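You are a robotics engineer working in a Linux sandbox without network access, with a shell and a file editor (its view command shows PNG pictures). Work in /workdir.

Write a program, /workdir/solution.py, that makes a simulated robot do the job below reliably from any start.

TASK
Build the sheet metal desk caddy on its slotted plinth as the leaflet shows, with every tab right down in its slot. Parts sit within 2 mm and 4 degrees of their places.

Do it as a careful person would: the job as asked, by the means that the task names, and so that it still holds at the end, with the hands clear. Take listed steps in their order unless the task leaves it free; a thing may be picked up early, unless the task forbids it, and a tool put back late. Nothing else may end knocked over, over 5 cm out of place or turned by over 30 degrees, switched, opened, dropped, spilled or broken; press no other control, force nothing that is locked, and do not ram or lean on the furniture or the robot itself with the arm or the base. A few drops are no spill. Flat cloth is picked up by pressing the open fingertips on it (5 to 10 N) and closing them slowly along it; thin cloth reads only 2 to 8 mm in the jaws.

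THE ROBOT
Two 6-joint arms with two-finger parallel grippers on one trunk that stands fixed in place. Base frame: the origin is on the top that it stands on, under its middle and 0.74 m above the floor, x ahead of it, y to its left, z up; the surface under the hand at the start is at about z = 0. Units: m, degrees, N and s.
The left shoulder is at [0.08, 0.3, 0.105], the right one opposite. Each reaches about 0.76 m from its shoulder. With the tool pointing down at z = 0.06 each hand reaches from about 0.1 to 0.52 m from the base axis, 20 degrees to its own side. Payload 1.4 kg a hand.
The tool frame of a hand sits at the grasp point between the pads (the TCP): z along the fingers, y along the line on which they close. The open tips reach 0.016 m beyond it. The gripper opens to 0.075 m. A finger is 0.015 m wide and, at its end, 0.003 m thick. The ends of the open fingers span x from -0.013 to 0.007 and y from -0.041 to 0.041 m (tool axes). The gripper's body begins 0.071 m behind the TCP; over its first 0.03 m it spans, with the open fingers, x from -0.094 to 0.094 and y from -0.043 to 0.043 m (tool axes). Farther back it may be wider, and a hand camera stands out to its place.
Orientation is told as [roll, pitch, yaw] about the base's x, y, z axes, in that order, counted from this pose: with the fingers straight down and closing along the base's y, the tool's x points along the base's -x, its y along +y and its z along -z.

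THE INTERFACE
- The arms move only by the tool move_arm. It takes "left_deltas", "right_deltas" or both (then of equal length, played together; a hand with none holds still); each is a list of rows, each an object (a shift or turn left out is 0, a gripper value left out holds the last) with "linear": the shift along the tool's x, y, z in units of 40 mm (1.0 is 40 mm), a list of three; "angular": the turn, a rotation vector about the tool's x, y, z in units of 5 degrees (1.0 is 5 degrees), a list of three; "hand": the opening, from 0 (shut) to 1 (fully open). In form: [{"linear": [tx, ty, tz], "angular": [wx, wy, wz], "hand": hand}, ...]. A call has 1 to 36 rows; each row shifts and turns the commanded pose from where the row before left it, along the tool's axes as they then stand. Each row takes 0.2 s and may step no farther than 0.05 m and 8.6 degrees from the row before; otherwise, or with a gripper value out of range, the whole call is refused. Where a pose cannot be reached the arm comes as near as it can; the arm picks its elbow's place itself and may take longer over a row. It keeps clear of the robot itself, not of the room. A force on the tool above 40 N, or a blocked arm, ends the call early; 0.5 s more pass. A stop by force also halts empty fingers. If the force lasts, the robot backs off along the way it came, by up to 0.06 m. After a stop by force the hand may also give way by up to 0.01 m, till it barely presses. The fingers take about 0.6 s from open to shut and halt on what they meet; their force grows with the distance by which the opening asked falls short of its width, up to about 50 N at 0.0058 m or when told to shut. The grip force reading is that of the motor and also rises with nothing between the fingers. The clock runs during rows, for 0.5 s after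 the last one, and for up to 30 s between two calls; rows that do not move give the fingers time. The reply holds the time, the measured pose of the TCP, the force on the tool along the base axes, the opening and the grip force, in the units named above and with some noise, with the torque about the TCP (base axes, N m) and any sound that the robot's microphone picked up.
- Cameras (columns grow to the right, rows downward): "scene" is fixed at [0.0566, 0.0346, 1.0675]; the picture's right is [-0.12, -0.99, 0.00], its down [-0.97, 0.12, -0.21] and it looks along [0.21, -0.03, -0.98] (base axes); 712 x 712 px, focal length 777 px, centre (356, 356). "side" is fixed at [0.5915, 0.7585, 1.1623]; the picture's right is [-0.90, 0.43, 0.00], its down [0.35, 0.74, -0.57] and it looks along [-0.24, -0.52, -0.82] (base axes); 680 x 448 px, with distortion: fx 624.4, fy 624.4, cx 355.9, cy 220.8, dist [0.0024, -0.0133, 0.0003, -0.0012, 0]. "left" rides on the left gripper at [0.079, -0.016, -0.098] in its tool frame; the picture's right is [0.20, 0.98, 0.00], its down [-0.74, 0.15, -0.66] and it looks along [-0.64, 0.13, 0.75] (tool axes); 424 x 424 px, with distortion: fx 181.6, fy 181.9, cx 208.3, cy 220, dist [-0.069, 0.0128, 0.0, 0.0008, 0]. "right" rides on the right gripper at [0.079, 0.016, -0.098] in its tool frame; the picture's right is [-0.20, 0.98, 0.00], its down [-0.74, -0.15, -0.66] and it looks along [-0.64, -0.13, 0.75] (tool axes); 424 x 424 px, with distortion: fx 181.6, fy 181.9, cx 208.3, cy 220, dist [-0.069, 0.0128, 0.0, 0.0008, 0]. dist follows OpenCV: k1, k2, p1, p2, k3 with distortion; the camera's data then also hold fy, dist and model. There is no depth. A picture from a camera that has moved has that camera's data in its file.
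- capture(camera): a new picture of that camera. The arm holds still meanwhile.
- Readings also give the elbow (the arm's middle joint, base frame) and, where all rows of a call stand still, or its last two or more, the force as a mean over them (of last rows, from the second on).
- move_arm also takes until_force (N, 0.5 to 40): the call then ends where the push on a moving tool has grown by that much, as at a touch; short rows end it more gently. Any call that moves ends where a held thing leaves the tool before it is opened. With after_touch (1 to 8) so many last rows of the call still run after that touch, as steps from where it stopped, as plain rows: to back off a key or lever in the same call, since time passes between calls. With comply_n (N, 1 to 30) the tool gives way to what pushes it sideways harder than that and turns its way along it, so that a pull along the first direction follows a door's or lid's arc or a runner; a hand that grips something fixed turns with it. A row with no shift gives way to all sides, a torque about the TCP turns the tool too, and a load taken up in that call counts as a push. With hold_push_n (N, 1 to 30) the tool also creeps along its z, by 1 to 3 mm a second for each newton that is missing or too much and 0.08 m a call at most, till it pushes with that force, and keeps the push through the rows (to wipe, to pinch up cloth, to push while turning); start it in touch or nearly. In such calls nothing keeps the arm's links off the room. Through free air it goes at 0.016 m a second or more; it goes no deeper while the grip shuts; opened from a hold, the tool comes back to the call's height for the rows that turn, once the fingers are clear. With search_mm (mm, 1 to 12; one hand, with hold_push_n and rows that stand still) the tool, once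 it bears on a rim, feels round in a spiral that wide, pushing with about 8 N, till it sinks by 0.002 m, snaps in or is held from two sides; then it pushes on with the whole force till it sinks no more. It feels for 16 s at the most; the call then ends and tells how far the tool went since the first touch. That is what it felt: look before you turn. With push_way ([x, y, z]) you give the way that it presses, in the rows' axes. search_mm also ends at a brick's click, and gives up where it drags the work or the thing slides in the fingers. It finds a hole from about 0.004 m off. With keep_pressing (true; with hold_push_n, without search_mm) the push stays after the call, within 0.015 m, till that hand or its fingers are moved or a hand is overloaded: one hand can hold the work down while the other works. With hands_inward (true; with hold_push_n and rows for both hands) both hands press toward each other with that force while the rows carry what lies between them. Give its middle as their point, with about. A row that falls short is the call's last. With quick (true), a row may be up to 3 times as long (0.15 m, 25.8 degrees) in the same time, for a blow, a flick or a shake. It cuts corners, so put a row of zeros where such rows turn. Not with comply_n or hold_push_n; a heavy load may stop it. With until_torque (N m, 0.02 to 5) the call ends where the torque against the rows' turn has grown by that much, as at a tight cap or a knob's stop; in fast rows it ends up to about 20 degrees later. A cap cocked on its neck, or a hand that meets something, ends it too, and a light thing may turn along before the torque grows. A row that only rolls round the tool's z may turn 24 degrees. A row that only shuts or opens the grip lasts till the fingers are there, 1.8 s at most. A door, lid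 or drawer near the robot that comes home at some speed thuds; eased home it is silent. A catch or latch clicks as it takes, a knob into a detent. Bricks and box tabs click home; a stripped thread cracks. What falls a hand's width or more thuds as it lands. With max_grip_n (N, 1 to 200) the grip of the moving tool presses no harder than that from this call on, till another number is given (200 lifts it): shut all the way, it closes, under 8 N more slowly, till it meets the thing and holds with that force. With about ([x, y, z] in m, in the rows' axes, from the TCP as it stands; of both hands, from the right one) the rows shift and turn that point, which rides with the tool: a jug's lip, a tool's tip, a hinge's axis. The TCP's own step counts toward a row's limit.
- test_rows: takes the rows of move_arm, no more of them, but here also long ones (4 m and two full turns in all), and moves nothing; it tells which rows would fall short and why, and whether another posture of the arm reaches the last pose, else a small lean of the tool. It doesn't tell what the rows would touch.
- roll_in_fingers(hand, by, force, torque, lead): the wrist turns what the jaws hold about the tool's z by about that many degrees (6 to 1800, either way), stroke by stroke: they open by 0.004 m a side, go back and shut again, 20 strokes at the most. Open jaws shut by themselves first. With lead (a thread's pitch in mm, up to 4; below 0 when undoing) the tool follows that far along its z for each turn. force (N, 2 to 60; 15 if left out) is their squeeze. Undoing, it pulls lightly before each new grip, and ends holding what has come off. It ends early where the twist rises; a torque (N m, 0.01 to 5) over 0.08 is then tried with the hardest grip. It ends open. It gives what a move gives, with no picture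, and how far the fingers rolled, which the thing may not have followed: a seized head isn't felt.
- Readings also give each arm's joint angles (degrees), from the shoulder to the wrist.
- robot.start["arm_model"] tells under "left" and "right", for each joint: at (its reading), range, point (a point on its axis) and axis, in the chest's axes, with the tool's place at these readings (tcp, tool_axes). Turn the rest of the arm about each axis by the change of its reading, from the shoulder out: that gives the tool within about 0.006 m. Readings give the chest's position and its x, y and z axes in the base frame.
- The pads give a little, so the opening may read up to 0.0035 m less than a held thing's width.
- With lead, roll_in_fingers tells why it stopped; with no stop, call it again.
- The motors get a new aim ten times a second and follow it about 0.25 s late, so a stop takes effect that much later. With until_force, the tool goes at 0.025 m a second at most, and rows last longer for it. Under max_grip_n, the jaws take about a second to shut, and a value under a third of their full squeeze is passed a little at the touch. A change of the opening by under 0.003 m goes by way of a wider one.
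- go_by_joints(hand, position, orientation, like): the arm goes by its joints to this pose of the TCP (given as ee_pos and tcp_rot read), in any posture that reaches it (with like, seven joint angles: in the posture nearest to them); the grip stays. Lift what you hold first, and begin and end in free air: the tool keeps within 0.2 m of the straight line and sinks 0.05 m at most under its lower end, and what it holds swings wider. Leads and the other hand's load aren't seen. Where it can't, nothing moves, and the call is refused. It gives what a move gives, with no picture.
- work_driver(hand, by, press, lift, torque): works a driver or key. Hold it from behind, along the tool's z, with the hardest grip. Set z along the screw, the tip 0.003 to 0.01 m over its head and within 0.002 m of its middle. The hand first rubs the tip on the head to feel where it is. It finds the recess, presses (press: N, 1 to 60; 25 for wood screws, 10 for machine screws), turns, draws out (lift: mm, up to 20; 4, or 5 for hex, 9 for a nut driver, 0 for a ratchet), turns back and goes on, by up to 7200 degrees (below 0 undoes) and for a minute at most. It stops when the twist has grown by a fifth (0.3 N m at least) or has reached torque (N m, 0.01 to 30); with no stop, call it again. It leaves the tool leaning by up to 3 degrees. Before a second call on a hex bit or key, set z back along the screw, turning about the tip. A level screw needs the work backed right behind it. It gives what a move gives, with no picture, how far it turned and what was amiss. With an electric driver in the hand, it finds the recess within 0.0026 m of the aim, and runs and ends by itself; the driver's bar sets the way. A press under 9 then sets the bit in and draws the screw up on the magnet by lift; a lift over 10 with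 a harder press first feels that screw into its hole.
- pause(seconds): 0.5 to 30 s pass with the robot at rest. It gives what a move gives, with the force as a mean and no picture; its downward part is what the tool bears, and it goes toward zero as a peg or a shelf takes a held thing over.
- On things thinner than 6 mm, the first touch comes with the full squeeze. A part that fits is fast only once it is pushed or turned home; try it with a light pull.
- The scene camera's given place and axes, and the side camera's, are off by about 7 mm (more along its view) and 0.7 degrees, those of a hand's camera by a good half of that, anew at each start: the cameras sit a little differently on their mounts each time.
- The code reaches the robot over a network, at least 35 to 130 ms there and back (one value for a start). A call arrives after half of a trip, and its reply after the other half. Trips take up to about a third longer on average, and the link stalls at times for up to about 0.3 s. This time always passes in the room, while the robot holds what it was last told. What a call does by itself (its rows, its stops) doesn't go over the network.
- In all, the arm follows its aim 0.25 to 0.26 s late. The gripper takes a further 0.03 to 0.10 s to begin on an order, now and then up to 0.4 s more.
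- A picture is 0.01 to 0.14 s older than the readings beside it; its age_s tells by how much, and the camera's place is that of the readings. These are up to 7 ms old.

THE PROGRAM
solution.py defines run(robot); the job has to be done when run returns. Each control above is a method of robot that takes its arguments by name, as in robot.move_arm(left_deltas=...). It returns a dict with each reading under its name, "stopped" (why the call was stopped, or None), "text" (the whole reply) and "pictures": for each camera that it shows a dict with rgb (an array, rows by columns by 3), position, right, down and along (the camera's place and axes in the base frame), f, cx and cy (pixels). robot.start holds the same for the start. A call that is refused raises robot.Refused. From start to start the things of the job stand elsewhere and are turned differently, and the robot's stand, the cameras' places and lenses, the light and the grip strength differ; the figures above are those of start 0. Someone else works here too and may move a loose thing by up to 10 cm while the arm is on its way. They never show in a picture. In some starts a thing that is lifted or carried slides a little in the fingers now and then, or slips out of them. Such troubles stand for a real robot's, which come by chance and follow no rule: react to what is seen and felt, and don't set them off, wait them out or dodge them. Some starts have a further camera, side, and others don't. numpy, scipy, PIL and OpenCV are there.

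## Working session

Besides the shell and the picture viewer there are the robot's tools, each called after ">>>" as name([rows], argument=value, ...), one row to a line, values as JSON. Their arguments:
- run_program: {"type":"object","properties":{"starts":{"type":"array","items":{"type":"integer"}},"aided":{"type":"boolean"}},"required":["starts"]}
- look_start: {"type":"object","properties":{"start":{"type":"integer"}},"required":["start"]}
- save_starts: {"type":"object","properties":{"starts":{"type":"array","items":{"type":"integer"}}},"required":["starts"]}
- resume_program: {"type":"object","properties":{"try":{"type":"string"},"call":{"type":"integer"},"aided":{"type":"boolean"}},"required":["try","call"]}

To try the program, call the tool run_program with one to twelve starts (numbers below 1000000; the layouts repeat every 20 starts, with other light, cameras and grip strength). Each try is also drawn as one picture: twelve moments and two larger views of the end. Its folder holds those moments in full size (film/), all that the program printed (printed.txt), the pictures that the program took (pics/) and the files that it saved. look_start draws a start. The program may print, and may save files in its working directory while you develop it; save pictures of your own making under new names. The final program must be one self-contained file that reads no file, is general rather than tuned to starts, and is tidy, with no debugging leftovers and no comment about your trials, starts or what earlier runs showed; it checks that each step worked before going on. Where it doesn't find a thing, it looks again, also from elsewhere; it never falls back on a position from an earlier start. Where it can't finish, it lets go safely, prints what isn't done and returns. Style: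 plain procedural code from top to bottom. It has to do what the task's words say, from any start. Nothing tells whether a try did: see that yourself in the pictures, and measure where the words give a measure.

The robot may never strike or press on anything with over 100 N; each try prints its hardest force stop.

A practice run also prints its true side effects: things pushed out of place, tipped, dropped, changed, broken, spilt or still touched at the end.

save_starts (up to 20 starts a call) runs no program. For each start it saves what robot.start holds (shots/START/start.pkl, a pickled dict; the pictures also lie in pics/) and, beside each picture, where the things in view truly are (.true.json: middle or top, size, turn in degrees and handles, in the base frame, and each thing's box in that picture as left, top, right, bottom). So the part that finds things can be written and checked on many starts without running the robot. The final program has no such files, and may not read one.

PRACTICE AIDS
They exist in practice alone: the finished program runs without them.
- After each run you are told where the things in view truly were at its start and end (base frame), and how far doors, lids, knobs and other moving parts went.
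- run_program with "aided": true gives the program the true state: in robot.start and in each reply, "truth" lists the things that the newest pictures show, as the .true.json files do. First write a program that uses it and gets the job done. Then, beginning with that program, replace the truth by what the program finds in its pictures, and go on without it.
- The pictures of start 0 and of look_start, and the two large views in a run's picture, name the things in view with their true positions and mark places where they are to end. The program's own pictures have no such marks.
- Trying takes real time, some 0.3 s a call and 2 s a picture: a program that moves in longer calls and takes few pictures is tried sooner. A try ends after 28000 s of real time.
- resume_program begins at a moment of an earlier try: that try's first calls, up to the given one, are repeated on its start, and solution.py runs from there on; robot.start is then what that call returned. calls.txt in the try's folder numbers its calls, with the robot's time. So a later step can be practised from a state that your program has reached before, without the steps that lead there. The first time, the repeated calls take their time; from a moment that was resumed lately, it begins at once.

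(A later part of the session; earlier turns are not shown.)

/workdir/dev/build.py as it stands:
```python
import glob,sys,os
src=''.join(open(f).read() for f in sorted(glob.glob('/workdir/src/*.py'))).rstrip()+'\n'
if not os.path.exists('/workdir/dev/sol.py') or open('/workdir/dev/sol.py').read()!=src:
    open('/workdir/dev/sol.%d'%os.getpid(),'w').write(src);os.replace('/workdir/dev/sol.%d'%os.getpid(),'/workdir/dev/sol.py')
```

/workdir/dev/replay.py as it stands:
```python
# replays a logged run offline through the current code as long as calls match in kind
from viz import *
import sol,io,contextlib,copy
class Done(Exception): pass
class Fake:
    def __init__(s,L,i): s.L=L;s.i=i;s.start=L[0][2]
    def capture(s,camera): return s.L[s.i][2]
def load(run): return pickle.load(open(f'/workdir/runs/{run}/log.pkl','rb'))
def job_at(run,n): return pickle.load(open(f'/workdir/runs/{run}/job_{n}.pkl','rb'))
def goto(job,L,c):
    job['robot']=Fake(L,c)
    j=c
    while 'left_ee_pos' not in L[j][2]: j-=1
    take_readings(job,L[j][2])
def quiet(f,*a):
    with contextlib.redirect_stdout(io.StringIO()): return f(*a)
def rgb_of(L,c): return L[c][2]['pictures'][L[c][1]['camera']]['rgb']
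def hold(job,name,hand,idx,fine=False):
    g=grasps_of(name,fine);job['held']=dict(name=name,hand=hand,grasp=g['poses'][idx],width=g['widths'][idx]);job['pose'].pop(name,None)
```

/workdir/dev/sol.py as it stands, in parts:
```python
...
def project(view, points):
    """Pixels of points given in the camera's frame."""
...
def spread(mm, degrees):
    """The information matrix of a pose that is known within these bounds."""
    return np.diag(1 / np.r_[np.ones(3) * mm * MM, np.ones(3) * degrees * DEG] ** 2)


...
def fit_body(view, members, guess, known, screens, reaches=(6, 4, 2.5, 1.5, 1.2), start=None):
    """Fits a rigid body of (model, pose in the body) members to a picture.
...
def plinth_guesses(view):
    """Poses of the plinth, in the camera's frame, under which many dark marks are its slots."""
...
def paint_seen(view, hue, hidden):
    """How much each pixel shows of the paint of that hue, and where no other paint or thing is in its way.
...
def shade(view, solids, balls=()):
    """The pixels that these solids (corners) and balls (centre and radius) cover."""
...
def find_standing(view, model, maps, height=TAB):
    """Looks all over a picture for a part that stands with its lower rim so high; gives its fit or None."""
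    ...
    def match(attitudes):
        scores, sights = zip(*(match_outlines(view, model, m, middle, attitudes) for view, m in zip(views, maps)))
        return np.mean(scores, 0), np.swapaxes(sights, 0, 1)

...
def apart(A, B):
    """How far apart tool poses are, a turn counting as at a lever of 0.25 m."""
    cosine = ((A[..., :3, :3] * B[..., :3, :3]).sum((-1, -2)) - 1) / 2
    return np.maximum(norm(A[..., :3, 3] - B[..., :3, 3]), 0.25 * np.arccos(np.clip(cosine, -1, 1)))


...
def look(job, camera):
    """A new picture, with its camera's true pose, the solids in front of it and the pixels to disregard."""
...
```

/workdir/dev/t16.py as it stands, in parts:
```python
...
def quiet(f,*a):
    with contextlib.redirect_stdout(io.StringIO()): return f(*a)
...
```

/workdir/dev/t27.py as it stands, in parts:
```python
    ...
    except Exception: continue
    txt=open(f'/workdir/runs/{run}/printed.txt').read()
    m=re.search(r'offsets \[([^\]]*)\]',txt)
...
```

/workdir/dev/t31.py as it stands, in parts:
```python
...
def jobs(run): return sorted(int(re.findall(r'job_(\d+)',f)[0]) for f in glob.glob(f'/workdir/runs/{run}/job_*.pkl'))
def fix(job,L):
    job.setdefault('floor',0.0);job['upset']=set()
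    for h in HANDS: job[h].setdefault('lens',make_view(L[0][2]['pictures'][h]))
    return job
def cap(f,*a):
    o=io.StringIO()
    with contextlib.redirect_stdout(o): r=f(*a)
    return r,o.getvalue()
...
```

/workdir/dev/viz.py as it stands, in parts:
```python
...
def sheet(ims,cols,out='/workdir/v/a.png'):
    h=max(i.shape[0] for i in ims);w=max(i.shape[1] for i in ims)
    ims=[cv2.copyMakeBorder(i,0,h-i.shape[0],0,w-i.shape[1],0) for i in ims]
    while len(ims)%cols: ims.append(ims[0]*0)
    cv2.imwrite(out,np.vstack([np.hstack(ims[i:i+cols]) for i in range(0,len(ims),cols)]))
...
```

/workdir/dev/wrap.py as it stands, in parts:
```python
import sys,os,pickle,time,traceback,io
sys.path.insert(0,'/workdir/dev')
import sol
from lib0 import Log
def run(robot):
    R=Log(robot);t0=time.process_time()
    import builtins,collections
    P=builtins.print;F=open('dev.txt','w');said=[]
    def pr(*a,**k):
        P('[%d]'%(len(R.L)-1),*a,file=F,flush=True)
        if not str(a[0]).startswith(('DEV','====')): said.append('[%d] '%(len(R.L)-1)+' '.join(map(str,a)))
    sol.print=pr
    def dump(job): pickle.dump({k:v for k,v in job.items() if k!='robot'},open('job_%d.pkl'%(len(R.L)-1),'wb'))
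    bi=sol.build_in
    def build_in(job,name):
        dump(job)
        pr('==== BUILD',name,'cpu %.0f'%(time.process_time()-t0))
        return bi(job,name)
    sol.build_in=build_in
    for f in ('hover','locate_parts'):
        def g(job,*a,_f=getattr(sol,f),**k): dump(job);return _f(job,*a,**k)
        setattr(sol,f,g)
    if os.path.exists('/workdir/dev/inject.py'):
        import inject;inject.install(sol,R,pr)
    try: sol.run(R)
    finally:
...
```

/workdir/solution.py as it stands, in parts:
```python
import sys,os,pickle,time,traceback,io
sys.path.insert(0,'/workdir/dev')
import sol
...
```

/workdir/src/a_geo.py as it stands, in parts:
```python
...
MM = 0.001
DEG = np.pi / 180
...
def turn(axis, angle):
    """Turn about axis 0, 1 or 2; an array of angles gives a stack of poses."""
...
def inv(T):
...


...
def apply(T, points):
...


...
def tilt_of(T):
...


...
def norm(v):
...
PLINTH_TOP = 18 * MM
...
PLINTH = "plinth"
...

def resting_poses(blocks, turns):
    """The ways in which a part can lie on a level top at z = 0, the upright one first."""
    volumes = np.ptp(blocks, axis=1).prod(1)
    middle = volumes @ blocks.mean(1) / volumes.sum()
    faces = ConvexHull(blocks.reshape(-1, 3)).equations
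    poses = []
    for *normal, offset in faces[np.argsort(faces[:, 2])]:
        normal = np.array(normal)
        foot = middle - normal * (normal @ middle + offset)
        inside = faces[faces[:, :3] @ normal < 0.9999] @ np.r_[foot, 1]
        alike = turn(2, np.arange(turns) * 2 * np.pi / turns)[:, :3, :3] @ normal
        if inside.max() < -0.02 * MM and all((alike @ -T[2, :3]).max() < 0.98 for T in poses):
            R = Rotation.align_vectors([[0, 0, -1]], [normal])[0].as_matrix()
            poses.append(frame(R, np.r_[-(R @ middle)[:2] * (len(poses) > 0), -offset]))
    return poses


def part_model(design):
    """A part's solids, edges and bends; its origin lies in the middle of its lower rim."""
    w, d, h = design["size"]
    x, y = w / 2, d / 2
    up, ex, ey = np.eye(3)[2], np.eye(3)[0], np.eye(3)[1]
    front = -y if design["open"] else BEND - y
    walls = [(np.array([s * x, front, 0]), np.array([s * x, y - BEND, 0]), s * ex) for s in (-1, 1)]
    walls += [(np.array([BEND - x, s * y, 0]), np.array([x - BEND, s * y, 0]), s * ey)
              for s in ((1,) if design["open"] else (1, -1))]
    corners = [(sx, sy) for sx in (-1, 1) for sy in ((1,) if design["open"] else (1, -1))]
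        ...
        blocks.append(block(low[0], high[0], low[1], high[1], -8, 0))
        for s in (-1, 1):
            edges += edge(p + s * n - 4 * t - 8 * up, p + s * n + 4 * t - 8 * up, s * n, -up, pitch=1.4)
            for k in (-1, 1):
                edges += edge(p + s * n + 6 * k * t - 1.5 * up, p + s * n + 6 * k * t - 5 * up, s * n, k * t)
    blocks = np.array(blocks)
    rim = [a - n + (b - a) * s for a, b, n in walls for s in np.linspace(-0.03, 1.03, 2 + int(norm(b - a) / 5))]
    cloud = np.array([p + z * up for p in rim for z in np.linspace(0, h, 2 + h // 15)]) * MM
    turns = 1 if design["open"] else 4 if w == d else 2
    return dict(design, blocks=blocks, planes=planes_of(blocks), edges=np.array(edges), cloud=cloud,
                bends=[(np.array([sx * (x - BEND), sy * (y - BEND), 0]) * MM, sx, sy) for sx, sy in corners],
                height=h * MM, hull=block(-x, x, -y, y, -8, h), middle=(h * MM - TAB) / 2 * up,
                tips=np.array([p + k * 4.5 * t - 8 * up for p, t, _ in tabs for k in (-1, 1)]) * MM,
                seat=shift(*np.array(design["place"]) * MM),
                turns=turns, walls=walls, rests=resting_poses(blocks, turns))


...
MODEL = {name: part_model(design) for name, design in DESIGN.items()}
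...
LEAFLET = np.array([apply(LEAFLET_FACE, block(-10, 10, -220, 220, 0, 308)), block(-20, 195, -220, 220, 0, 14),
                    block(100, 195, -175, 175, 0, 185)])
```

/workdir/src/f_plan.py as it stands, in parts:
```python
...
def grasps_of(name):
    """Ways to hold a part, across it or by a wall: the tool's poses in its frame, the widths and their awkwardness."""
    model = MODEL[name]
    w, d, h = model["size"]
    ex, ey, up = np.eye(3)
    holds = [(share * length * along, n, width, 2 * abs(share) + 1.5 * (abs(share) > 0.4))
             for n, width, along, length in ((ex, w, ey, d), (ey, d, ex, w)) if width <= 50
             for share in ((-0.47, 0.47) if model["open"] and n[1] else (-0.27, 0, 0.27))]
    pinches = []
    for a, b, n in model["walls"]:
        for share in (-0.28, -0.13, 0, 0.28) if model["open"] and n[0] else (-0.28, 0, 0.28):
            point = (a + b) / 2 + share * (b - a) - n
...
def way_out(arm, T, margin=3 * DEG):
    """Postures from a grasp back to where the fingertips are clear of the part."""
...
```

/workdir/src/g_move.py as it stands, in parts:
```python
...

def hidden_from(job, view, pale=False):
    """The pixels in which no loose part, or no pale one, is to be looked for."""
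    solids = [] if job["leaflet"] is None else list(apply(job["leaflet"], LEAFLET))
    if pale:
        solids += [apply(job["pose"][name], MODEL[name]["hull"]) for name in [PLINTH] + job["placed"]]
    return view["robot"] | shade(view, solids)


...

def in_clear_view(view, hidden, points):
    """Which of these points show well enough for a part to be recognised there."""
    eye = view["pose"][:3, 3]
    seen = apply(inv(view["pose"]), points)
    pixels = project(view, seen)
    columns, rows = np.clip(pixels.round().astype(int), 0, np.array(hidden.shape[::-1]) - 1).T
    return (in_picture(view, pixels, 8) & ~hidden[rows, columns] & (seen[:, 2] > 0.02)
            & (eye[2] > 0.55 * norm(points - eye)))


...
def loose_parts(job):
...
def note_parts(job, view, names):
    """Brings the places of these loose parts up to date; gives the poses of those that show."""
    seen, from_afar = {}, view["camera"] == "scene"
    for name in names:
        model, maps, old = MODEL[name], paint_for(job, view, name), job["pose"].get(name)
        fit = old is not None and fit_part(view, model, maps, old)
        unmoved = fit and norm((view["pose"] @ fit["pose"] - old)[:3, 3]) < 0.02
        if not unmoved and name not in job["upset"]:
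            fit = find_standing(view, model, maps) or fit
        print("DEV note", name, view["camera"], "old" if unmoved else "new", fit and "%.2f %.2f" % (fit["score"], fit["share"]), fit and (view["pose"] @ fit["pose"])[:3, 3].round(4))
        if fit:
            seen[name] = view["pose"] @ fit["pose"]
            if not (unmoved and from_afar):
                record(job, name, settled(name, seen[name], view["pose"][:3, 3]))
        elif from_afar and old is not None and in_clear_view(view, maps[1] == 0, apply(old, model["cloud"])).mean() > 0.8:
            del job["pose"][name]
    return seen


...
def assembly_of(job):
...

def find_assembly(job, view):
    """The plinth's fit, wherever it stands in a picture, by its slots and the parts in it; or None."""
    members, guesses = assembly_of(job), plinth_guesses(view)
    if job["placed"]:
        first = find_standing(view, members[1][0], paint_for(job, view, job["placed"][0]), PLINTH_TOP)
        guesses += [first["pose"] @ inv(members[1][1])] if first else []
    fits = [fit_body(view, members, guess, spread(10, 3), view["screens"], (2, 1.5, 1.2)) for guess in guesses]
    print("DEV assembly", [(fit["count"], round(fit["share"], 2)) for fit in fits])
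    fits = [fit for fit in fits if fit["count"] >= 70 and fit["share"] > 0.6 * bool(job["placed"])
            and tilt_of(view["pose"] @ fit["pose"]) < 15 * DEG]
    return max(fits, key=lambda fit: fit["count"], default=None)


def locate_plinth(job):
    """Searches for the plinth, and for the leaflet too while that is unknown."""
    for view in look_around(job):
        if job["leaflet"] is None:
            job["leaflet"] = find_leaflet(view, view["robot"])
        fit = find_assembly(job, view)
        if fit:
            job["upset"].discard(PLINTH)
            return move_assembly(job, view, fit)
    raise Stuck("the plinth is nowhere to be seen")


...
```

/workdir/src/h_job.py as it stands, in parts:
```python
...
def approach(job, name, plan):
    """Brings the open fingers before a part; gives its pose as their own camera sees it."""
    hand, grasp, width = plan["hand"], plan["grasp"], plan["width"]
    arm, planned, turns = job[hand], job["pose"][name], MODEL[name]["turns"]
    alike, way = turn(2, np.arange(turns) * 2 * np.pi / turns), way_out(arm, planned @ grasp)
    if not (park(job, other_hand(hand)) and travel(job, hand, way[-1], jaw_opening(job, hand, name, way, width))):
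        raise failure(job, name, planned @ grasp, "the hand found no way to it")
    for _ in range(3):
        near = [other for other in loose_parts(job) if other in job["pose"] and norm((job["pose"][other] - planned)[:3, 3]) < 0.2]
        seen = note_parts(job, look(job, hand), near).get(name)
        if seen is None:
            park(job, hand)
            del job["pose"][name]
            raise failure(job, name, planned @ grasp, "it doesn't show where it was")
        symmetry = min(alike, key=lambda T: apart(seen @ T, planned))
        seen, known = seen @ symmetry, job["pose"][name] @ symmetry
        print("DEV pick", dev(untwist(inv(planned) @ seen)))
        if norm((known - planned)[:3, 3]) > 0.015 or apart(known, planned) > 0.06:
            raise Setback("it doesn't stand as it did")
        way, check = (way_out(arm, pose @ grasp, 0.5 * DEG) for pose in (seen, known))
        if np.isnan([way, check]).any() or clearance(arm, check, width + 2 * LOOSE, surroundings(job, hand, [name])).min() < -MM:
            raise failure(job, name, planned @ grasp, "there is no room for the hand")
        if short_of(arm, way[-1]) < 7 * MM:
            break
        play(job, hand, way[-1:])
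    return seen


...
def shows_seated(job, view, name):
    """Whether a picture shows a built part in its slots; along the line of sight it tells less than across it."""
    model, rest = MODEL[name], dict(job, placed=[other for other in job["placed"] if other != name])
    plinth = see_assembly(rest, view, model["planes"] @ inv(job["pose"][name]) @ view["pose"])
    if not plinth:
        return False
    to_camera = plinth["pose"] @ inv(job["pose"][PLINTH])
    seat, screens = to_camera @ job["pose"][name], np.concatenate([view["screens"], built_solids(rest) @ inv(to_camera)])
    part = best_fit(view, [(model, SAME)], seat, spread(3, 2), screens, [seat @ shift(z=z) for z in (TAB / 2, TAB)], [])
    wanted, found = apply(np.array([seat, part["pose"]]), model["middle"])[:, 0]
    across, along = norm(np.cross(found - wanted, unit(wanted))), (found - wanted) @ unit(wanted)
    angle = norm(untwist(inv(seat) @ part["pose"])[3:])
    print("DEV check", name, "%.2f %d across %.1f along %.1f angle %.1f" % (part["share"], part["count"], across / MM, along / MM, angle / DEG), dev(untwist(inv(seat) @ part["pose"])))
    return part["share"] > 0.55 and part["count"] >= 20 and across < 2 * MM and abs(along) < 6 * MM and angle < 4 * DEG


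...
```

View /workdir/v/a.png

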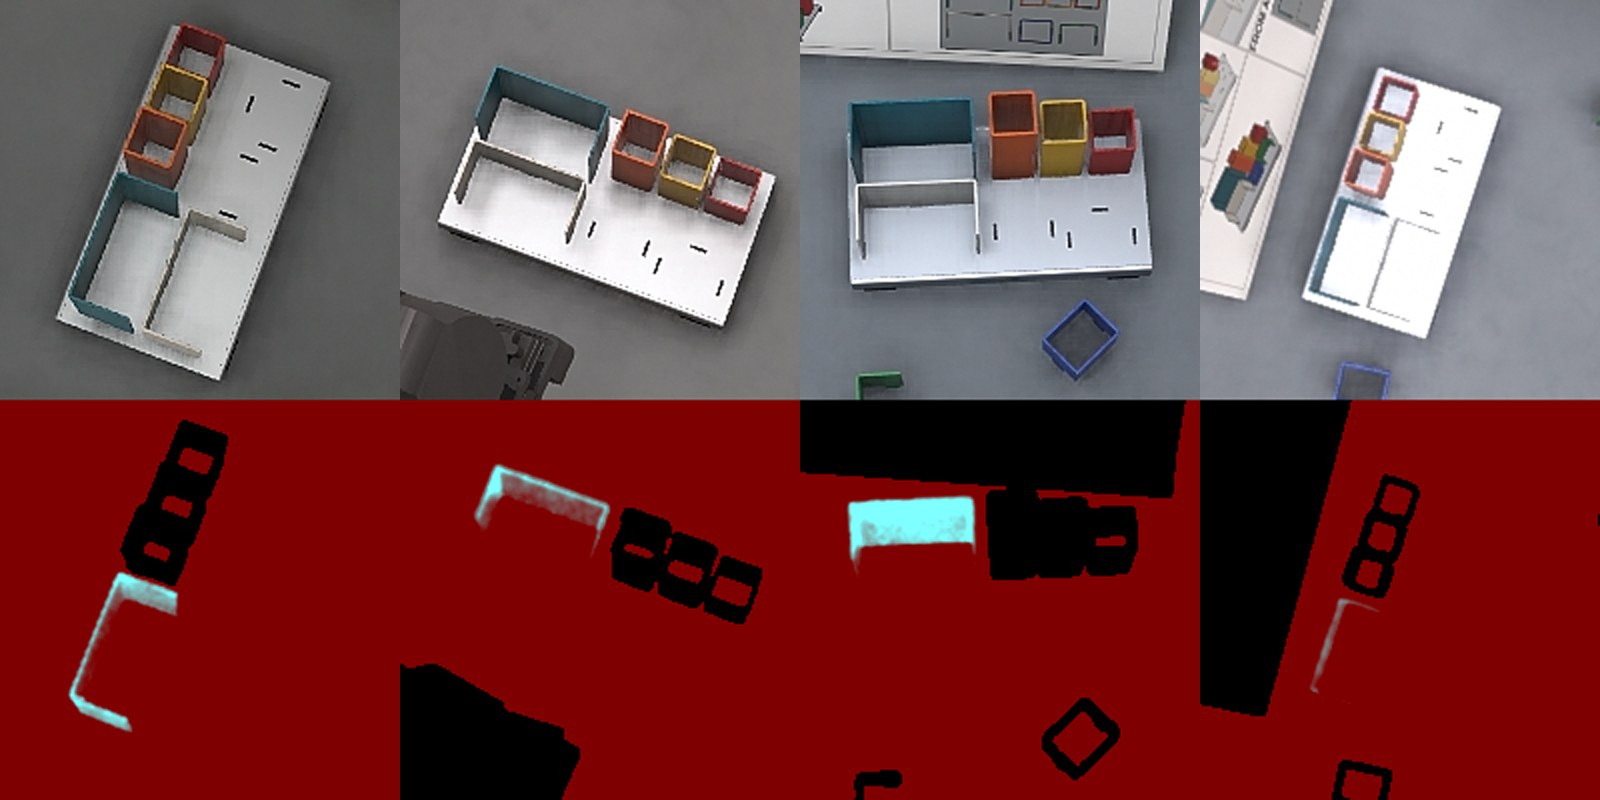

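```bash
cd /workdir/dev; export OMP_NUM_THREADS=1 OPENBLAS_NUM_THREADS=1; cat > t32.py <<'EOF'
from t31 import *
ims=[]
for run in ('017_start0','017_start1','017_start2','017_start3','018_start4','018_start5','018_start6','018_start7','018_start8','018_start10'):
    L=load(run);n=jobs(run)[2];job=fix(job_at(run,n),L)
    c=next(i for i in range(n+1,len(L)) if L[i][0]=='capture' and L[i][1]['camera']=='scene')
    goto(job,L,c);view=look(job,'scene')
    image=cv2.GaussianBlur(view['image'],(0,0),.7);tint=(image[...,1]+1j*image[...,2])/(image[...,0]+15);w=(tint*np.exp(-143j*DEG)).real
    p=project(view,apply(inv(view['pose']),job['pose']['note pocket'][None,:3,3]))[0].astype(int);sl=np.s_[p[1]-60:p[1]+60,p[0]-60:p[0]+60]
    m=paint_seen(view,None,view['robot'])
    ims.append(cv2.resize(np.vstack([rgb_of(L,c)[sl][...,::-1],(np.dstack([np.clip(w/.06+.3,0,1)]*3)[sl]*255).astype(np.uint8),(np.dstack([m[0]]*3)[sl]*255).astype(np.uint8)]),None,fx=1.6,fy=1.6,interpolation=cv2.INTER_CUBIC))
sheet(ims,10)
EOF
python t32.py
```

```text
(no output)
```

View /workdir/v/a.png

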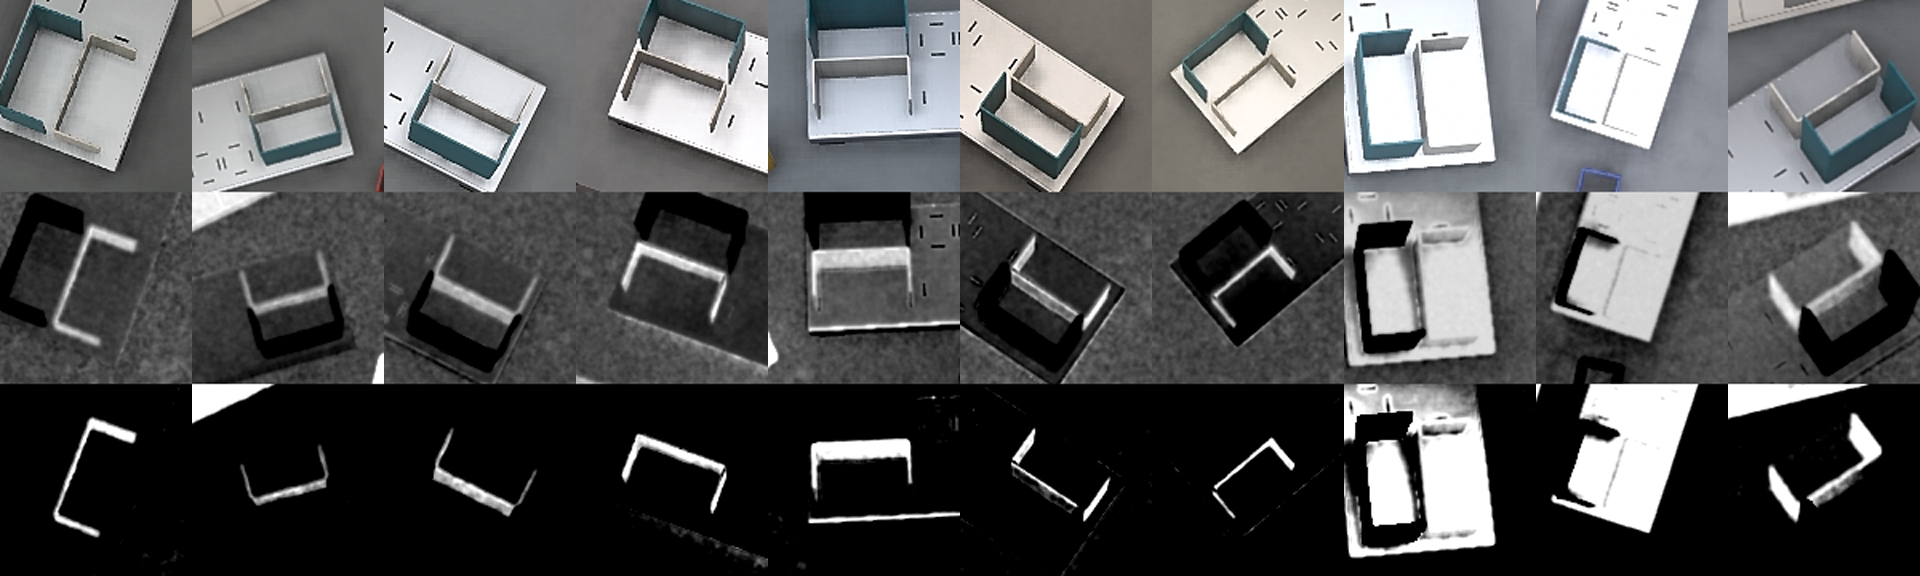

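```bash
cd /workdir; export OMP_NUM_THREADS=1 OPENBLAS_NUM_THREADS=1; python - <<'EOF'
p='/workdir/src/g_move.py';s=open(p).read()
a=s.index('def hidden_from(');b=s.index('def in_clear_view(')
s=s[:a]+'''def hidden_from(job, view):
    """The pixels in which no part is to be looked for."""
    return view["robot"] | shade(view, [] if job["leaflet"] is None else apply(job["leaflet"], LEAFLET))


def paint_for(job, view, name):
    """The maps of a part's paint; where the plinth glares so that it passes for the pale paint, it is left out."""
    hue, hidden = MODEL[name]["hue"], hidden_from(job, view)
    maps, plinth = paint_seen(view, hue, hidden), shade(view, [apply(job["pose"][PLINTH], MODEL[PLINTH]["hull"])])
    if hue is None and maps[0][plinth].sum() > 0.3 * maps[1][plinth].sum():
        return paint_seen(view, hue, hidden | plinth)
    return maps


'''+s[b:]
a=s.index('def find_assembly(');b=s.index('def locate_plinth(')
s=s[:a]+'''def find_assembly(job, view):
    """The plinth's fit, wherever it stands in a picture, by its slots and the parts in it; or None."""
    members = assembly_of(job)
    fits = [fit_body(view, members, guess, spread(10, 3), view["screens"], (2, 1.5, 1.2)) for guess in plinth_guesses(view)]
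    for name, (model, place) in zip(job["placed"][:4], members[1:]):
        part = find_standing(view, model, paint_for(job, view, name), PLINTH_TOP)
        fits += [fit_body(view, members, part["pose"] @ alike @ inv(place), spread(10, 3), view["screens"])
                 for alike in (model["alike"] if part else [])]
    print("DEV assembly", [(fit["count"], round(float(fit["share"]), 2)) for fit in fits])
    fits = [fit for fit in fits if fit["count"] >= 70 and (fit["share"] > 0.7 or not job["placed"])
            and tilt_of(view["pose"] @ fit["pose"]) < 15 * DEG]
    return max(fits, key=lambda fit: fit["count"], default=None)


'''+s[b:]
s=s.replace('''[:3, 3]) < 0.02
        if not unmoved''','''[:3, 3]) < 0.025
        if not unmoved''')
open(p,'w').write(s)
p='/workdir/src/a_geo.py';s=open(p).read()
s=s.replace('''    turns = 1 if design["open"] else 4 if w == d else 2
''','''    turns = 1 if design["open"] else 4 if w == d else 2
    alike = turn(2, np.arange(turns) * 2 * np.pi / turns)
''').replace('turns=turns, walls=walls, rests=resting_poses(blocks, turns))','turns=turns, alike=alike, walls=walls, rests=resting_poses(blocks, alike))')
s=s.replace('def resting_poses(blocks, turns):','def resting_poses(blocks, alike):').replace('''        alike = turn(2, np.arange(turns) * 2 * np.pi / turns)[:, :3, :3] @ normal
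        if inside.max() < -0.02 * MM and all((alike @ -T[2, :3]).max() < 0.98 for T in poses):''','''        if inside.max() < -0.02 * MM and all((alike[:, :3, :3] @ normal @ -T[2, :3]).max() < 0.98 for T in poses):''')
s=s.replace('''"""A part's solids, edges and bends; its origin lies in the middle of its lower rim."""''','''"""A part's solids, edges, bends and the turns that leave it alike; its origin lies in the middle of its lower rim."""''')
open(p,'w').write(s)
p='/workdir/src/f_plan.py';s=open(p).read()
s=s.replace('''    model = MODEL[name]
    return job["pose"][PLINTH] @ model["seat"] @ turn(2, np.arange(model["turns"]) * 2 * np.pi / model["turns"])''','''    return job["pose"][PLINTH] @ MODEL[name]["seat"] @ MODEL[name]["alike"]''')
open(p,'w').write(s)
p='/workdir/src/h_job.py';s=open(p).read()
s=s.replace('''    arm, planned, turns = job[hand], job["pose"][name], MODEL[name]["turns"]
    alike, way = turn(2, np.arange(turns) * 2 * np.pi / turns), way_out(arm, planned @ grasp)
''','''    arm, planned = job[hand], job["pose"][name]
    way = way_out(arm, planned @ grasp)
''').replace('min(alike, key=lambda T: apart(seen @ T, planned))','min(MODEL[name]["alike"], key=lambda T: apart(seen @ T, planned))')
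open(p,'w').write(s)
EOF
cd dev; python build.py
cat > t33.py <<'EOF'
# offline: hand views at picks, check pictures
from t31 import *
for run in sys.argv[1:]:
    run=run.replace('s','_start');L=load(run);J=jobs(run);lines=open(f'/workdir/runs/{run}/printed.txt').read().splitlines()
    for i,n in enumerate(J):
        end=J[i+1] if i+1<len(J) else len(L)
        mine=[(int(re.match(r'\[(\d+)',l)[1]),l) for l in lines if re.match(r'\[\d+\]',l)];mine=[(c,l) for c,l in mine if n<c<=end]
        job=fix(job_at(run,n),L);name=loose_parts(job)[0];txt=''
        picks=[c for c,l in mine if 'DEV pick' in l][:1]
        for c in picks:
            if name not in job['pose']:
                s=next(i for i in range(n+1,len(L)) if L[i][0]=='capture' and L[i][1]['camera']=='scene');goto(job,L,s);quiet(note_parts,job,look(job,'scene'),loose_parts(job))
            goto(job,L,c);view=look(job,L[c][1]['camera'])
            if name in job['pose']:
                P=job['pose'][name];near=[o for o in loose_parts(job) if o in job['pose'] and norm((job['pose'][o]-P)[:3,3])<.2];old=dict(job['pose'])
                s,o=cap(note_parts,job,view,near)
                txt+=' | '.join('%s %s %s %s'%(m[:6],'/'.join(re.search(m+r' \w+ (\w+) (\S+) (\S+)',o).groups()), '%.0f'%(norm((job['pose'][m]-old[m])[:3,3])/MM),'') for m in near)
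        for c in [c for c,l in mine if 'DEV check' in l][-1:]:
            if i+1<len(J):
                job=fix(job_at(run,end),L);goto(job,L,c);view=look(job,L[c][1]['camera']);r,o=cap(shows_seated,job,view,name)
                txt+='\n      %s '%r+o.splitlines()[-1][10:]
        print(run,n,txt,flush=True)
EOF
(python t33.py 017s0 017s1 017s2 017s3 018s4 018s5 > /tmp/a.txt 2>&1 &) ; python t33.py 018s6 018s7 018s8 018s9 018s10 018s11 > /tmp/b.txt 2>&1; sleep 8; cat /tmp/a.txt /tmp/b.txt | sed 's/_start/s/'
```

```text
017s0 20 tall l old/0.97/0.93 6  | middle old/1.00/0.98 8 
      True tall letter pocket 0.87 257 across 0.1 along 1.0 angle 0.3 [ 0.37  0.03 -0.94 -0.09  0.22 -0.14]
017s0 52 note p old/0.97/0.91 14  | short  new/None/None 0  | ticket old/0.98/1.00 14 
      True note pocket 0.86 163 across 0.6 along 0.1 angle 0.3 [ 0.29  0.57 -0.03  0.14 -0.17  0.24]
017s0 86 tall p old/1.00/0.97 11  | short  old/0.99/0.93 14  | ticket old/0.99/1.00 12 
      True tall pen tube 1.00 198 across 0.2 along 0.0 angle 0.6 [ 0.22 -0.05 -0.01 -0.38 -0.23 -0.41]
017s0 133 middle old/1.00/1.00 5  | clip w old/0.99/0.96 4 
      True middle pen tube 0.89 148 across 0.4 along 0.5 angle 1.0 [ 0.26 -0.59 -0.13  0.4   0.03 -0.87]
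017s0 163 short  old/0.99/0.96 15  | ticket old/0.96/1.00 18 
      True short pen tube 0.95 101 across 0.2 along -1.0 angle 0.5 [-0.51 -0.04  0.83 -0.12 -0.53 -0.03]
017s0 186 clip w old/0.99/0.91 2 
      True clip well 0.75 69 across 0.7 along 1.7 angle 1.9 [-0.92 -0.97 -1.2  -1.56 -0.68  0.83]
017s0 220 ticket new/0.96/0.99 88 
017s1 20 tall l old/0.96/0.89 2  | short  old/1.00/0.96 3 
      True tall letter pocket 0.88 257 across 0.1 along 0.6 angle 0.3 [-0.33 -0.03 -0.51 -0.04  0.2  -0.2 ]
017s1 48 note p old/0.99/0.86 6 
      True note pocket 0.85 171 across 0.6 along -0.2 angle 0.6 [-0.39  0.32 -0.3   0.56  0.02 -0.18]
017s1 87 tall p old/1.00/0.95 7  | short  new/None/None 0  | ticket old/0.96/0.99 5 
      True tall pen tube 0.93 121 across 0.5 along 0.3 angle 0.5 [ 0.47 -0.26  0.06 -0.13 -0.37 -0.23]
017s1 139 middle old/1.00/0.99 3  | clip w old/0.99/0.97 3 
017s2 20 tall l old/0.96/0.97 9  | middle new/None/None 0  | clip w old/0.99/0.94 8 
      True tall letter pocket 0.89 265 across 0.0 along 0.5 angle 0.1 [ 0.21 -0.04 -0.51 -0.06  0.07  0.04]
017s2 53 note p old/0.99/0.99 4  | tall p old/1.00/0.99 2  | ticket old/0.89/0.94 5 
      True note pocket 0.97 254 across 0.3 along -0.4 angle 0.3 [ 0.07  0.46  0.22 -0.18  0.19 -0.11]
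017s2 74 tall p old/1.00/0.98 3  | ticket old/0.94/0.95 6 
      True tall pen tube 0.91 151 across 1.0 along 1.4 angle 0.3 [ 1.53 -0.27 -0.74 -0.01 -0.25  0.22]
017s2 104 middle old/0.99/0.99 6  | clip w old/0.99/0.99 4 
      True middle pen tube 1.00 133 across 0.8 along 0.4 angle 0.5 [-0.42 -0.7  -0.29 -0.47  0.15  0.09]
017s2 135 short  old/0.99/0.98 3  | ticket new/None/None 0 
      True short pen tube 0.63 27 across 0.3 along 1.0 angle 0.4 [-0.38 -0.58 -0.81  0.3  -0.1  -0.23]
017s2 167 clip w old/0.98/1.00 7 
      True clip well 0.83 149 across 0.1 along 0.2 angle 0.5 [-0.21  0.04 -0.05  0.44  0.26  0.13]
017s2 196 ticket old/0.97/0.92 3 
017s3 20 tall l old/0.98/0.93 3  | clip w new/None/None 0 
      True tall letter pocket 0.86 254 across 0.3 along 2.0 angle 0.1 [ 1.24  0.27 -1.53  0.02 -0.05 -0.04]
017s3 68 note p old/0.98/0.97 3  | tall p old/0.92/1.00 3  | ticket new/None/None 0 
      True note pocket 0.98 258 across 0.3 along 0.1 angle 0.3 [-0.21  0.19 -0.05 -0.13  0.26  0.03]
017s3 93 tall p old/1.00/0.99 1  | ticket old/0.99/0.93 3 
      True tall pen tube 0.97 127 across 0.6 along 0.2 angle 0.3 [ 0.3  -0.57  0.02 -0.16 -0.26 -0.05]
017s3 129 middle old/0.98/0.98 4  | clip w old/0.93/1.00 4 
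      True middle pen tube 0.98 131 across 0.5 along -0.0 angle 0.6 [-0.47 -0.16  0.13 -0.06  0.61 -0.19]
017s3 171 short  old/0.98/1.00 5  | ticket old/0.95/0.93 6 
      True short pen tube 0.95 106 across 0.4 along -0.3 angle 0.6 [-0.3   0.4   0.19 -0.03 -0.29 -0.49]
017s3 216 clip w old/0.97/0.97 3 
      True clip well 0.87 143 across 0.0 along -0.4 angle 1.6 [ 0.01 -0.38  0.22  1.1  -0.37 -1.11]
017s3 251 ticket old/0.96/0.74 10 
018s4 20 tall l old/0.98/0.93 3 
      True tall letter pocket 0.84 246 across 0.6 along 2.3 angle 0.3 [ 1.85 -0.01 -1.47 -0.16 -0.15 -0.23]
018s4 49 note p old/0.99/0.90 9 
      True note pocket 0.74 164 across 0.2 along -0.2 angle 0.2 [ 0.25  0.17  0.09  0.22  0.09 -0.03]
018s4 92 tall p old/1.00/0.94 11  | short  old/0.82/0.67 3 
      True tall pen tube 1.00 200 across 0.7 along -1.2 angle 0.7 [ 0.64  0.15  1.22 -0.43 -0.38  0.33]
018s4 168 middle old/1.00/0.89 5  | ticket old/0.94/0.95 3 
      True middle pen tube 0.92 164 across 1.4 along -0.0 angle 0.6 [ 0.79 -0.06  1.15  0.11 -0.52  0.32]
018s4 202 short  old/0.95/0.95 6 
      True short pen tube 0.95 107 across 0.6 along -0.7 angle 0.8 [ 0.23 -0.42  0.84 -0.41 -0.67 -0.04]
018s4 236 clip w old/0.97/0.93 6  | ticket new/None/None 0 
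      True clip well 0.83 151 across 0.8 along 1.3 angle 0.8 [ 1.4   0.14 -0.57  0.13 -0.68  0.31]
018s4 264 ticket old/0.97/0.90 5 
018s5 20 tall l old/0.99/0.96 3  | clip w old/1.00/0.95 5 
      True tall letter pocket 0.94 305 across 0.5 along 0.5 angle 0.5 [ 0.03 -0.68 -0.1  -0.17  0.32 -0.33]
018s5 50 note p old/0.98/0.89 2  | tall p old/0.99/0.96 6  | short  old/1.00/0.96 8  | ticket old/0.88/1.00 4 
      True note pocket 0.74 175 across 0.2 along -0.1 angle 0.2 [ 0.06 -0.23  0.12 -0.15  0.14  0.07]
018s5 93 tall p old/1.00/0.99 4  | ticket old/0.99/0.98 6 
      True tall pen tube 0.97 194 across 0.7 along -0.6 angle 0.7 [-0.04 -0.12  0.91 -0.71  0.13 -0.11]
018s5 121 middle old/0.97/1.00 8 
      True middle pen tube 0.95 169 across 0.8 along -0.4 angle 0.4 [ 0.38  0.11  0.84  0.34 -0.23 -0.04]
018s5 155 short  old/0.98/1.00 4 
      True short pen tube 0.84 141 across 0.5 along -0.6 angle 0.3 [ 0.2  -0.37  0.67 -0.14 -0.26 -0.13]
018s5 183 clip w old/0.99/0.86 5 
      True clip well 0.78 112 across 0.7 along -0.0 angle 1.3 [ 0.1   0.4  -0.58  1.2  -0.45 -0.07]
018s5 207 ticket old/0.98/0.98 3 
018s6 20 tall l old/0.98/0.90 7  | middle old/1.00/0.99 6 
      True tall letter pocket 0.81 237 across 0.4 along 2.0 angle 0.2 [ 1.26  0.27 -1.57 -0.12 -0.11  0.06]
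018s6 46 note p old/0.96/0.78 5  | short  new/None/None 0  | ticket old/0.98/0.94 3 
      True note pocket 0.94 242 across 0.3 along 0.3 angle 0.5 [-0.11 -0.36 -0.11 -0.16 -0.03  0.49]
018s6 99 tall p old/0.95/0.82 2  | short  new/None/None 0 
      True tall pen tube 0.90 193 across 0.1 along -0.9 angle 0.5 [ 0.12 -0.23  0.85 -0.47  0.13  0.12]
018s6 219 middle old/0.99/0.94 4 
      True middle pen tube 0.85 154 across 1.7 along -1.7 angle 0.9 [-0.59  0.82  2.2  -0.   -0.86 -0.16]
018s6 252 short  old/0.99/0.98 6 
      True short pen tube 0.97 104 across 0.7 along -1.5 angle 0.7 [-0.48  0.77  1.32 -0.04  0.2   0.68]
018s6 282 clip w old/1.00/0.94 8 
      True clip well 0.64 60 across 1.4 along 2.8 angle 1.0 [-2.78 -0.5  -1.38  0.71 -0.6   0.31]
018s6 306 ticket old/0.98/0.88 4 
018s7 20 tall l old/0.97/1.00 7  | middle old/1.00/1.00 8  | clip w old/0.99/0.98 7 
      True tall letter pocket 0.85 249 across 0.2 along 1.7 angle 0.2 [ 0.99 -0.21 -1.35 -0.12 -0.18 -0.01]
018s7 63 note p old/0.99/0.96 1  | short  old/0.95/1.00 3 
      True note pocket 0.97 188 across 0.4 along 0.7 angle 0.4 [ 0.37  0.22 -0.65  0.27  0.01  0.33]
018s7 103 tall p old/1.00/0.98 2  | short  old/1.00/0.99 1  | ticket old/0.85/1.00 2 
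      True tall pen tube 0.97 158 across 0.2 along 0.3 angle 0.5 [-0.22 -0.23 -0.21 -0.03  0.17  0.52]
018s7 358 middle old/0.99/0.98 1 
      True middle pen tube 0.99 83 across 0.7 along 0.1 angle 0.8 [-0.4   0.59  0.09  0.19  0.44  0.59]
018s7 383 short  old/1.00/1.00 2 
      True short pen tube 0.87 127 across 0.1 along 0.1 angle 1.2 [ 0.16  0.04 -0.02  0.04 -0.49 -1.05]
018s7 587 clip w old/0.96/0.89 3 
018s8 20 tall l old/0.99/0.82 9  | clip w new/None/None 0 
      True tall letter pocket 0.76 275 across 0.1 along 1.5 angle 0.4 [ 0.34  0.99 -1.02  0.34 -0.21  0.05]
018s8 40 note p old/0.98/0.91 3  | tall p new/None/None 0  | short  new/None/None 0 
      True note pocket 0.88 212 across 0.3 along -0.1 angle 0.4 [ 0.22  0.27 -0.06  0.3   0.06 -0.2 ]
018s8 66 tall p old/0.99/0.95 5 
      True tall pen tube 0.94 189 across 0.2 along -0.9 angle 0.7 [ 0.2   0.42  0.83 -0.18  0.07  0.67]
018s8 127 middle old/0.99/0.99 3  | ticket new/None/None 0 
      True middle pen tube 0.99 130 across 0.4 along -0.3 angle 0.4 [-0.24  0.37  0.24  0.16  0.32  0.12]
018s8 162 short  new/1.00/0.93 64  | ticket old/0.99/1.00 2 
      True short pen tube 0.97 124 across 0.2 along -1.1 angle 0.4 [ 0.13 -0.01  1.13 -0.29  0.18  0.11]
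018s8 198 clip w old/0.99/0.89 1 
      True clip well 0.75 135 across 0.3 along 0.5 angle 0.2 [ 0.17 -0.08 -0.55 -0.03 -0.08 -0.15]
018s8 231 ticket old/0.96/0.93 1 
018s9 20 tall l old/0.98/0.82 4  | middle new/None/None 0  | clip w new/None/None 0 
018s10 20 tall l old/0.98/0.90 1  | middle old/1.00/0.97 3  | clip w old/1.00/0.98 2 
      True tall letter pocket 0.82 220 across 0.8 along 2.0 angle 0.4 [ 1.96 -0.14 -0.98  0.01 -0.37  0.04]
018s10 46 note p old/0.99/0.95 3  | tall p new/None/None 0  | short  old/0.99/0.84 5  | ticket old/0.99/0.90 4 
      True note pocket 0.84 146 across 0.3 along 0.2 angle 0.3 [-0.07 -0.1  -0.33  0.11 -0.1   0.25]
018s10 81 tall p old/0.99/0.91 3 
      True tall pen tube 0.91 180 across 0.8 along 2.2 angle 1.7 [ 0.99 -1.56 -1.39 -0.54 -0.06  1.58]
018s10 135 middle old/1.00/0.88 5 
      True middle pen tube 0.92 167 across 1.3 along -0.8 angle 0.7 [ 0.26  0.13  1.51 -0.57 -0.36  0.02]
018s10 158 short  old/1.00/1.00 2 
      True short pen tube 0.98 147 across 0.4 along -0.5 angle 0.6 [-0.19  0.33  0.5  -0.03  0.61  0.09]
018s10 443 clip w old/0.97/0.97 4 
      True clip well 0.76 133 across 0.4 along 0.4 angle 0.5 [-0.03  0.28 -0.51  0.43  0.13 -0.25]
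018s10 466 ticket old/0.99/0.93 1 
018s11 20 tall l old/0.95/0.97 12  | middle new/None/None 0 
      True tall letter pocket 0.88 259 across 0.5 along 2.1 angle 0.4 [ 0.58  0.43 -1.98 -0.34  0.17  0.11]
018s11 43 note p old/0.97/0.94 5 
      True note pocket 0.90 221 across 0.6 along 0.2 angle 0.1 [ 0.08 -0.44 -0.43  0.   -0.07  0.07]
018s11 84 tall p old/0.98/0.98 5  | short  old/0.99/0.99 4 
      True tall pen tube 0.97 192 across 1.5 along 0.1 angle 0.8 [ 1.5   0.07  0.11  0.04 -0.79 -0.05]
018s11 111 middle old/0.94/0.72 13  | clip w old/0.98/1.00 9 
      True middle pen tube 0.81 135 across 0.6 along -0.4 angle 1.3 [-0.72  0.16 -0.2   0.09  1.12  0.58]
018s11 144 short  old/0.99/0.99 3 
```

```bash
cd /workdir; python dev/build.py; cp dev/wrap.py solution.py; cp -r src /tmp/src_019; ls dev/inject.py; du -sh runs
```

```text
2.2G	runsls: cannot access 'dev/inject.py': No such file or directory
```

>>> run_program(starts=[7,9,11,12])

```text
start 7: the program ran to its end; ended at 433 s after 304 calls; force stops 0; side effects: none; picture: runs/019_start7/film.png
truly, at the start (base frame, m): slotted plinth middle [0.326, -0.05, 0.009], turned 3.0 degrees; tall letter pocket middle [0.362, 0.143, 0.047], turned 80.0 degrees; note pocket middle [0.425, -0.363, 0.029], turned -11.0 degrees; tall pen tube middle [0.3, -0.197, 0.049], turned 77.0 degrees; middle pen tube middle [0.216, 0.129, 0.039], turned -93.0 degrees; short pen tube middle [0.456, -0.257, 0.029], turned -70.0 degrees; clip well middle [0.432, 0.127, 0.016], turned 163.0 degrees; ticket pocket middle [0.148, -0.221, 0.023], turned -168.0 degrees; leaflet middle [0.615, -0.036, 0.133], turned -91.0 degrees; end stop middle [0.318, 0.628, 0.047], turned -90.0 degrees; longest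 green die segment middle [0.403, 0.64, 0.044], turned -90.0 degrees
truly, at the end (base frame, m): slotted plinth middle [0.326, -0.05, 0.009], turned 3.0 degrees; tall letter pocket middle [0.267, -0.027, 0.057], turned 4.0 degrees; note pocket middle [0.269, -0.075, 0.039], turned 3.0 degrees; tall pen tube middle [0.336, -0.018, 0.059], turned -176.0 degrees; middle pen tube middle [0.372, -0.016, 0.049], turned -177.0 degrees; short pen tube middle [0.408, -0.014, 0.039], turned 3.0 degrees; clip well middle [0.345, -0.073, 0.026], turned -177.0 degrees; ticket pocket middle [0.402, -0.072, 0.033], turned 3.0 degrees; end stop middle [0.318, 0.628, 0.047], turned -90.0 degrees; longest green die segment middle [0.403, 0.64, 0.044], turned -90.0 degrees
[303] The caddy is built.
cpu 59 calls 305

start 9: the program ran to its end; ended at 823 s after 738 calls; force stops 0; side effects: none; picture: runs/019_start9/film.png
truly, at the start (base frame, m): slotted plinth middle [0.267, -0.002, 0.009], turned 168.0 degrees; tall letter pocket middle [0.318, 0.154, 0.047], turned -4.0 degrees; note pocket middle [0.414, -0.349, 0.029], turned 141.0 degrees; tall pen tube middle [0.398, -0.137, 0.049], turned 40.0 degrees; middle pen tube middle [0.405, 0.314, 0.039], turned -58.0 degrees; short pen tube middle [0.254, -0.336, 0.029], turned 22.0 degrees; clip well middle [0.249, 0.229, 0.016], turned -118.0 degrees; ticket pocket middle [0.234, -0.177, 0.023], turned 30.0 degrees; leaflet middle [0.567, 0.007, 0.133], turned -89.0 degrees
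truly, at the end (base frame, m): slotted plinth middle [0.267, -0.002, 0.009], turned 168.0 degrees; tall letter pocket middle [0.319, -0.04, 0.057], turned 168.0 degrees; note pocket middle [0.329, 0.008, 0.039], turned 168.0 degrees; tall pen tube middle [0.249, -0.03, 0.059], turned 78.0 degrees; middle pen tube middle [0.214, -0.022, 0.049], turned -100.0 degrees; short pen tube middle [0.179, -0.015, 0.039], turned 78.0 degrees; clip well middle [0.255, 0.026, 0.026], turned 168.0 degrees; ticket pocket middle [0.2, 0.04, 0.033], turned 169.0 degrees
[107] The tall pen tube: it has slid in the fingers.
[204] The tall pen tube: its tabs didn't find their slots.
[334] The tall pen tube: its tabs didn't find their slots.
[489] The tall pen tube: its tabs didn't find their slots.
[570] The tall pen tube: its tabs didn't find their slots.
[599] The tall pen tube: it has slid in the fingers.
[688] The clip well: it has slid in the fingers.
[737] The caddy is built.
cpu 107 calls 739

start 11: the program ran to its end; ended at 429 s after 276 calls; force stops 0; side effects: none; picture: runs/019_start11/film.png
truly, at the start (base frame, m): slotted plinth middle [0.26, 0.015, 0.009], turned -26.0 degrees; tall letter pocket middle [0.41, 0.375, 0.047], turned -110.0 degrees; note pocket middle [0.468, -0.236, 0.029], turned -123.0 degrees; tall pen tube middle [0.141, -0.182, 0.049], turned 124.0 degrees; middle pen tube middle [0.357, 0.201, 0.039], turned 5.0 degrees; short pen tube middle [0.269, -0.148, 0.029], turned 81.0 degrees; clip well middle [0.293, 0.192, 0.016], turned 18.0 degrees; ticket pocket middle [0.285, -0.396, 0.023], turned 173.0 degrees; leaflet middle [0.542, 0.069, 0.133], turned -86.0 degrees
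truly, at the end (base frame, m): slotted plinth middle [0.26, 0.015, 0.009], turned -26.0 degrees; tall letter pocket middle [0.219, 0.064, 0.057], turned -26.0 degrees; note pocket middle [0.198, 0.02, 0.039], turned -26.0 degrees; tall pen tube middle [0.284, 0.037, 0.059], turned 154.0 degrees; middle pen tube middle [0.316, 0.022, 0.049], turned -116.0 degrees; short pen tube middle [0.349, 0.006, 0.039], turned 154.0 degrees; clip well middle [0.265, -0.016, 0.026], turned -26.0 degrees; ticket pocket middle [0.316, -0.041, 0.033], turned -26.0 degrees
[175] The middle pen tube: it has slid in the fingers.
[275] The caddy is built.
cpu 80 calls 277

start 12: the program ran to its end; ended at 428 s after 301 calls; force stops 0; side effects: none; picture: runs/019_start12/film.png
truly, at the start (base frame, m): slotted plinth middle [0.264, -0.012, 0.009], turned 52.0 degrees; tall letter pocket middle [0.443, 0.351, 0.047], turned -98.0 degrees; note pocket middle [0.186, -0.229, 0.029], turned 42.0 degrees; tall pen tube middle [0.373, -0.364, 0.049], turned -3.0 degrees; middle pen tube middle [0.426, 0.145, 0.039], turned 116.0 degrees; short pen tube middle [0.372, -0.21, 0.029], turned 42.0 degrees; clip well middle [0.327, 0.207, 0.016], turned 75.0 degrees; ticket pocket middle [0.279, -0.254, 0.023], turned 64.0 degrees; leaflet middle [0.594, 0.01, 0.133], turned -95.0 degrees
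truly, at the end (base frame, m): slotted plinth middle [0.264, -0.012, 0.009], turned 52.0 degrees; tall letter pocket middle [0.207, -0.041, 0.057], turned 52.0 degrees; note pocket middle [0.245, -0.071, 0.039], turned 52.0 degrees; tall pen tube middle [0.247, 0.017, 0.059], turned -127.0 degrees; middle pen tube middle [0.269, 0.045, 0.049], turned 52.0 degrees; short pen tube middle [0.291, 0.074, 0.039], turned -38.0 degrees; clip well middle [0.295, -0.013, 0.026], turned 52.0 degrees; ticket pocket middle [0.331, 0.031, 0.033], turned 52.0 degrees
[185] The short pen tube: it doesn't stand as it did.
[260] The ticket pocket: it doesn't stand as it did.
[300] The caddy is built.
cpu 71 calls 302
```

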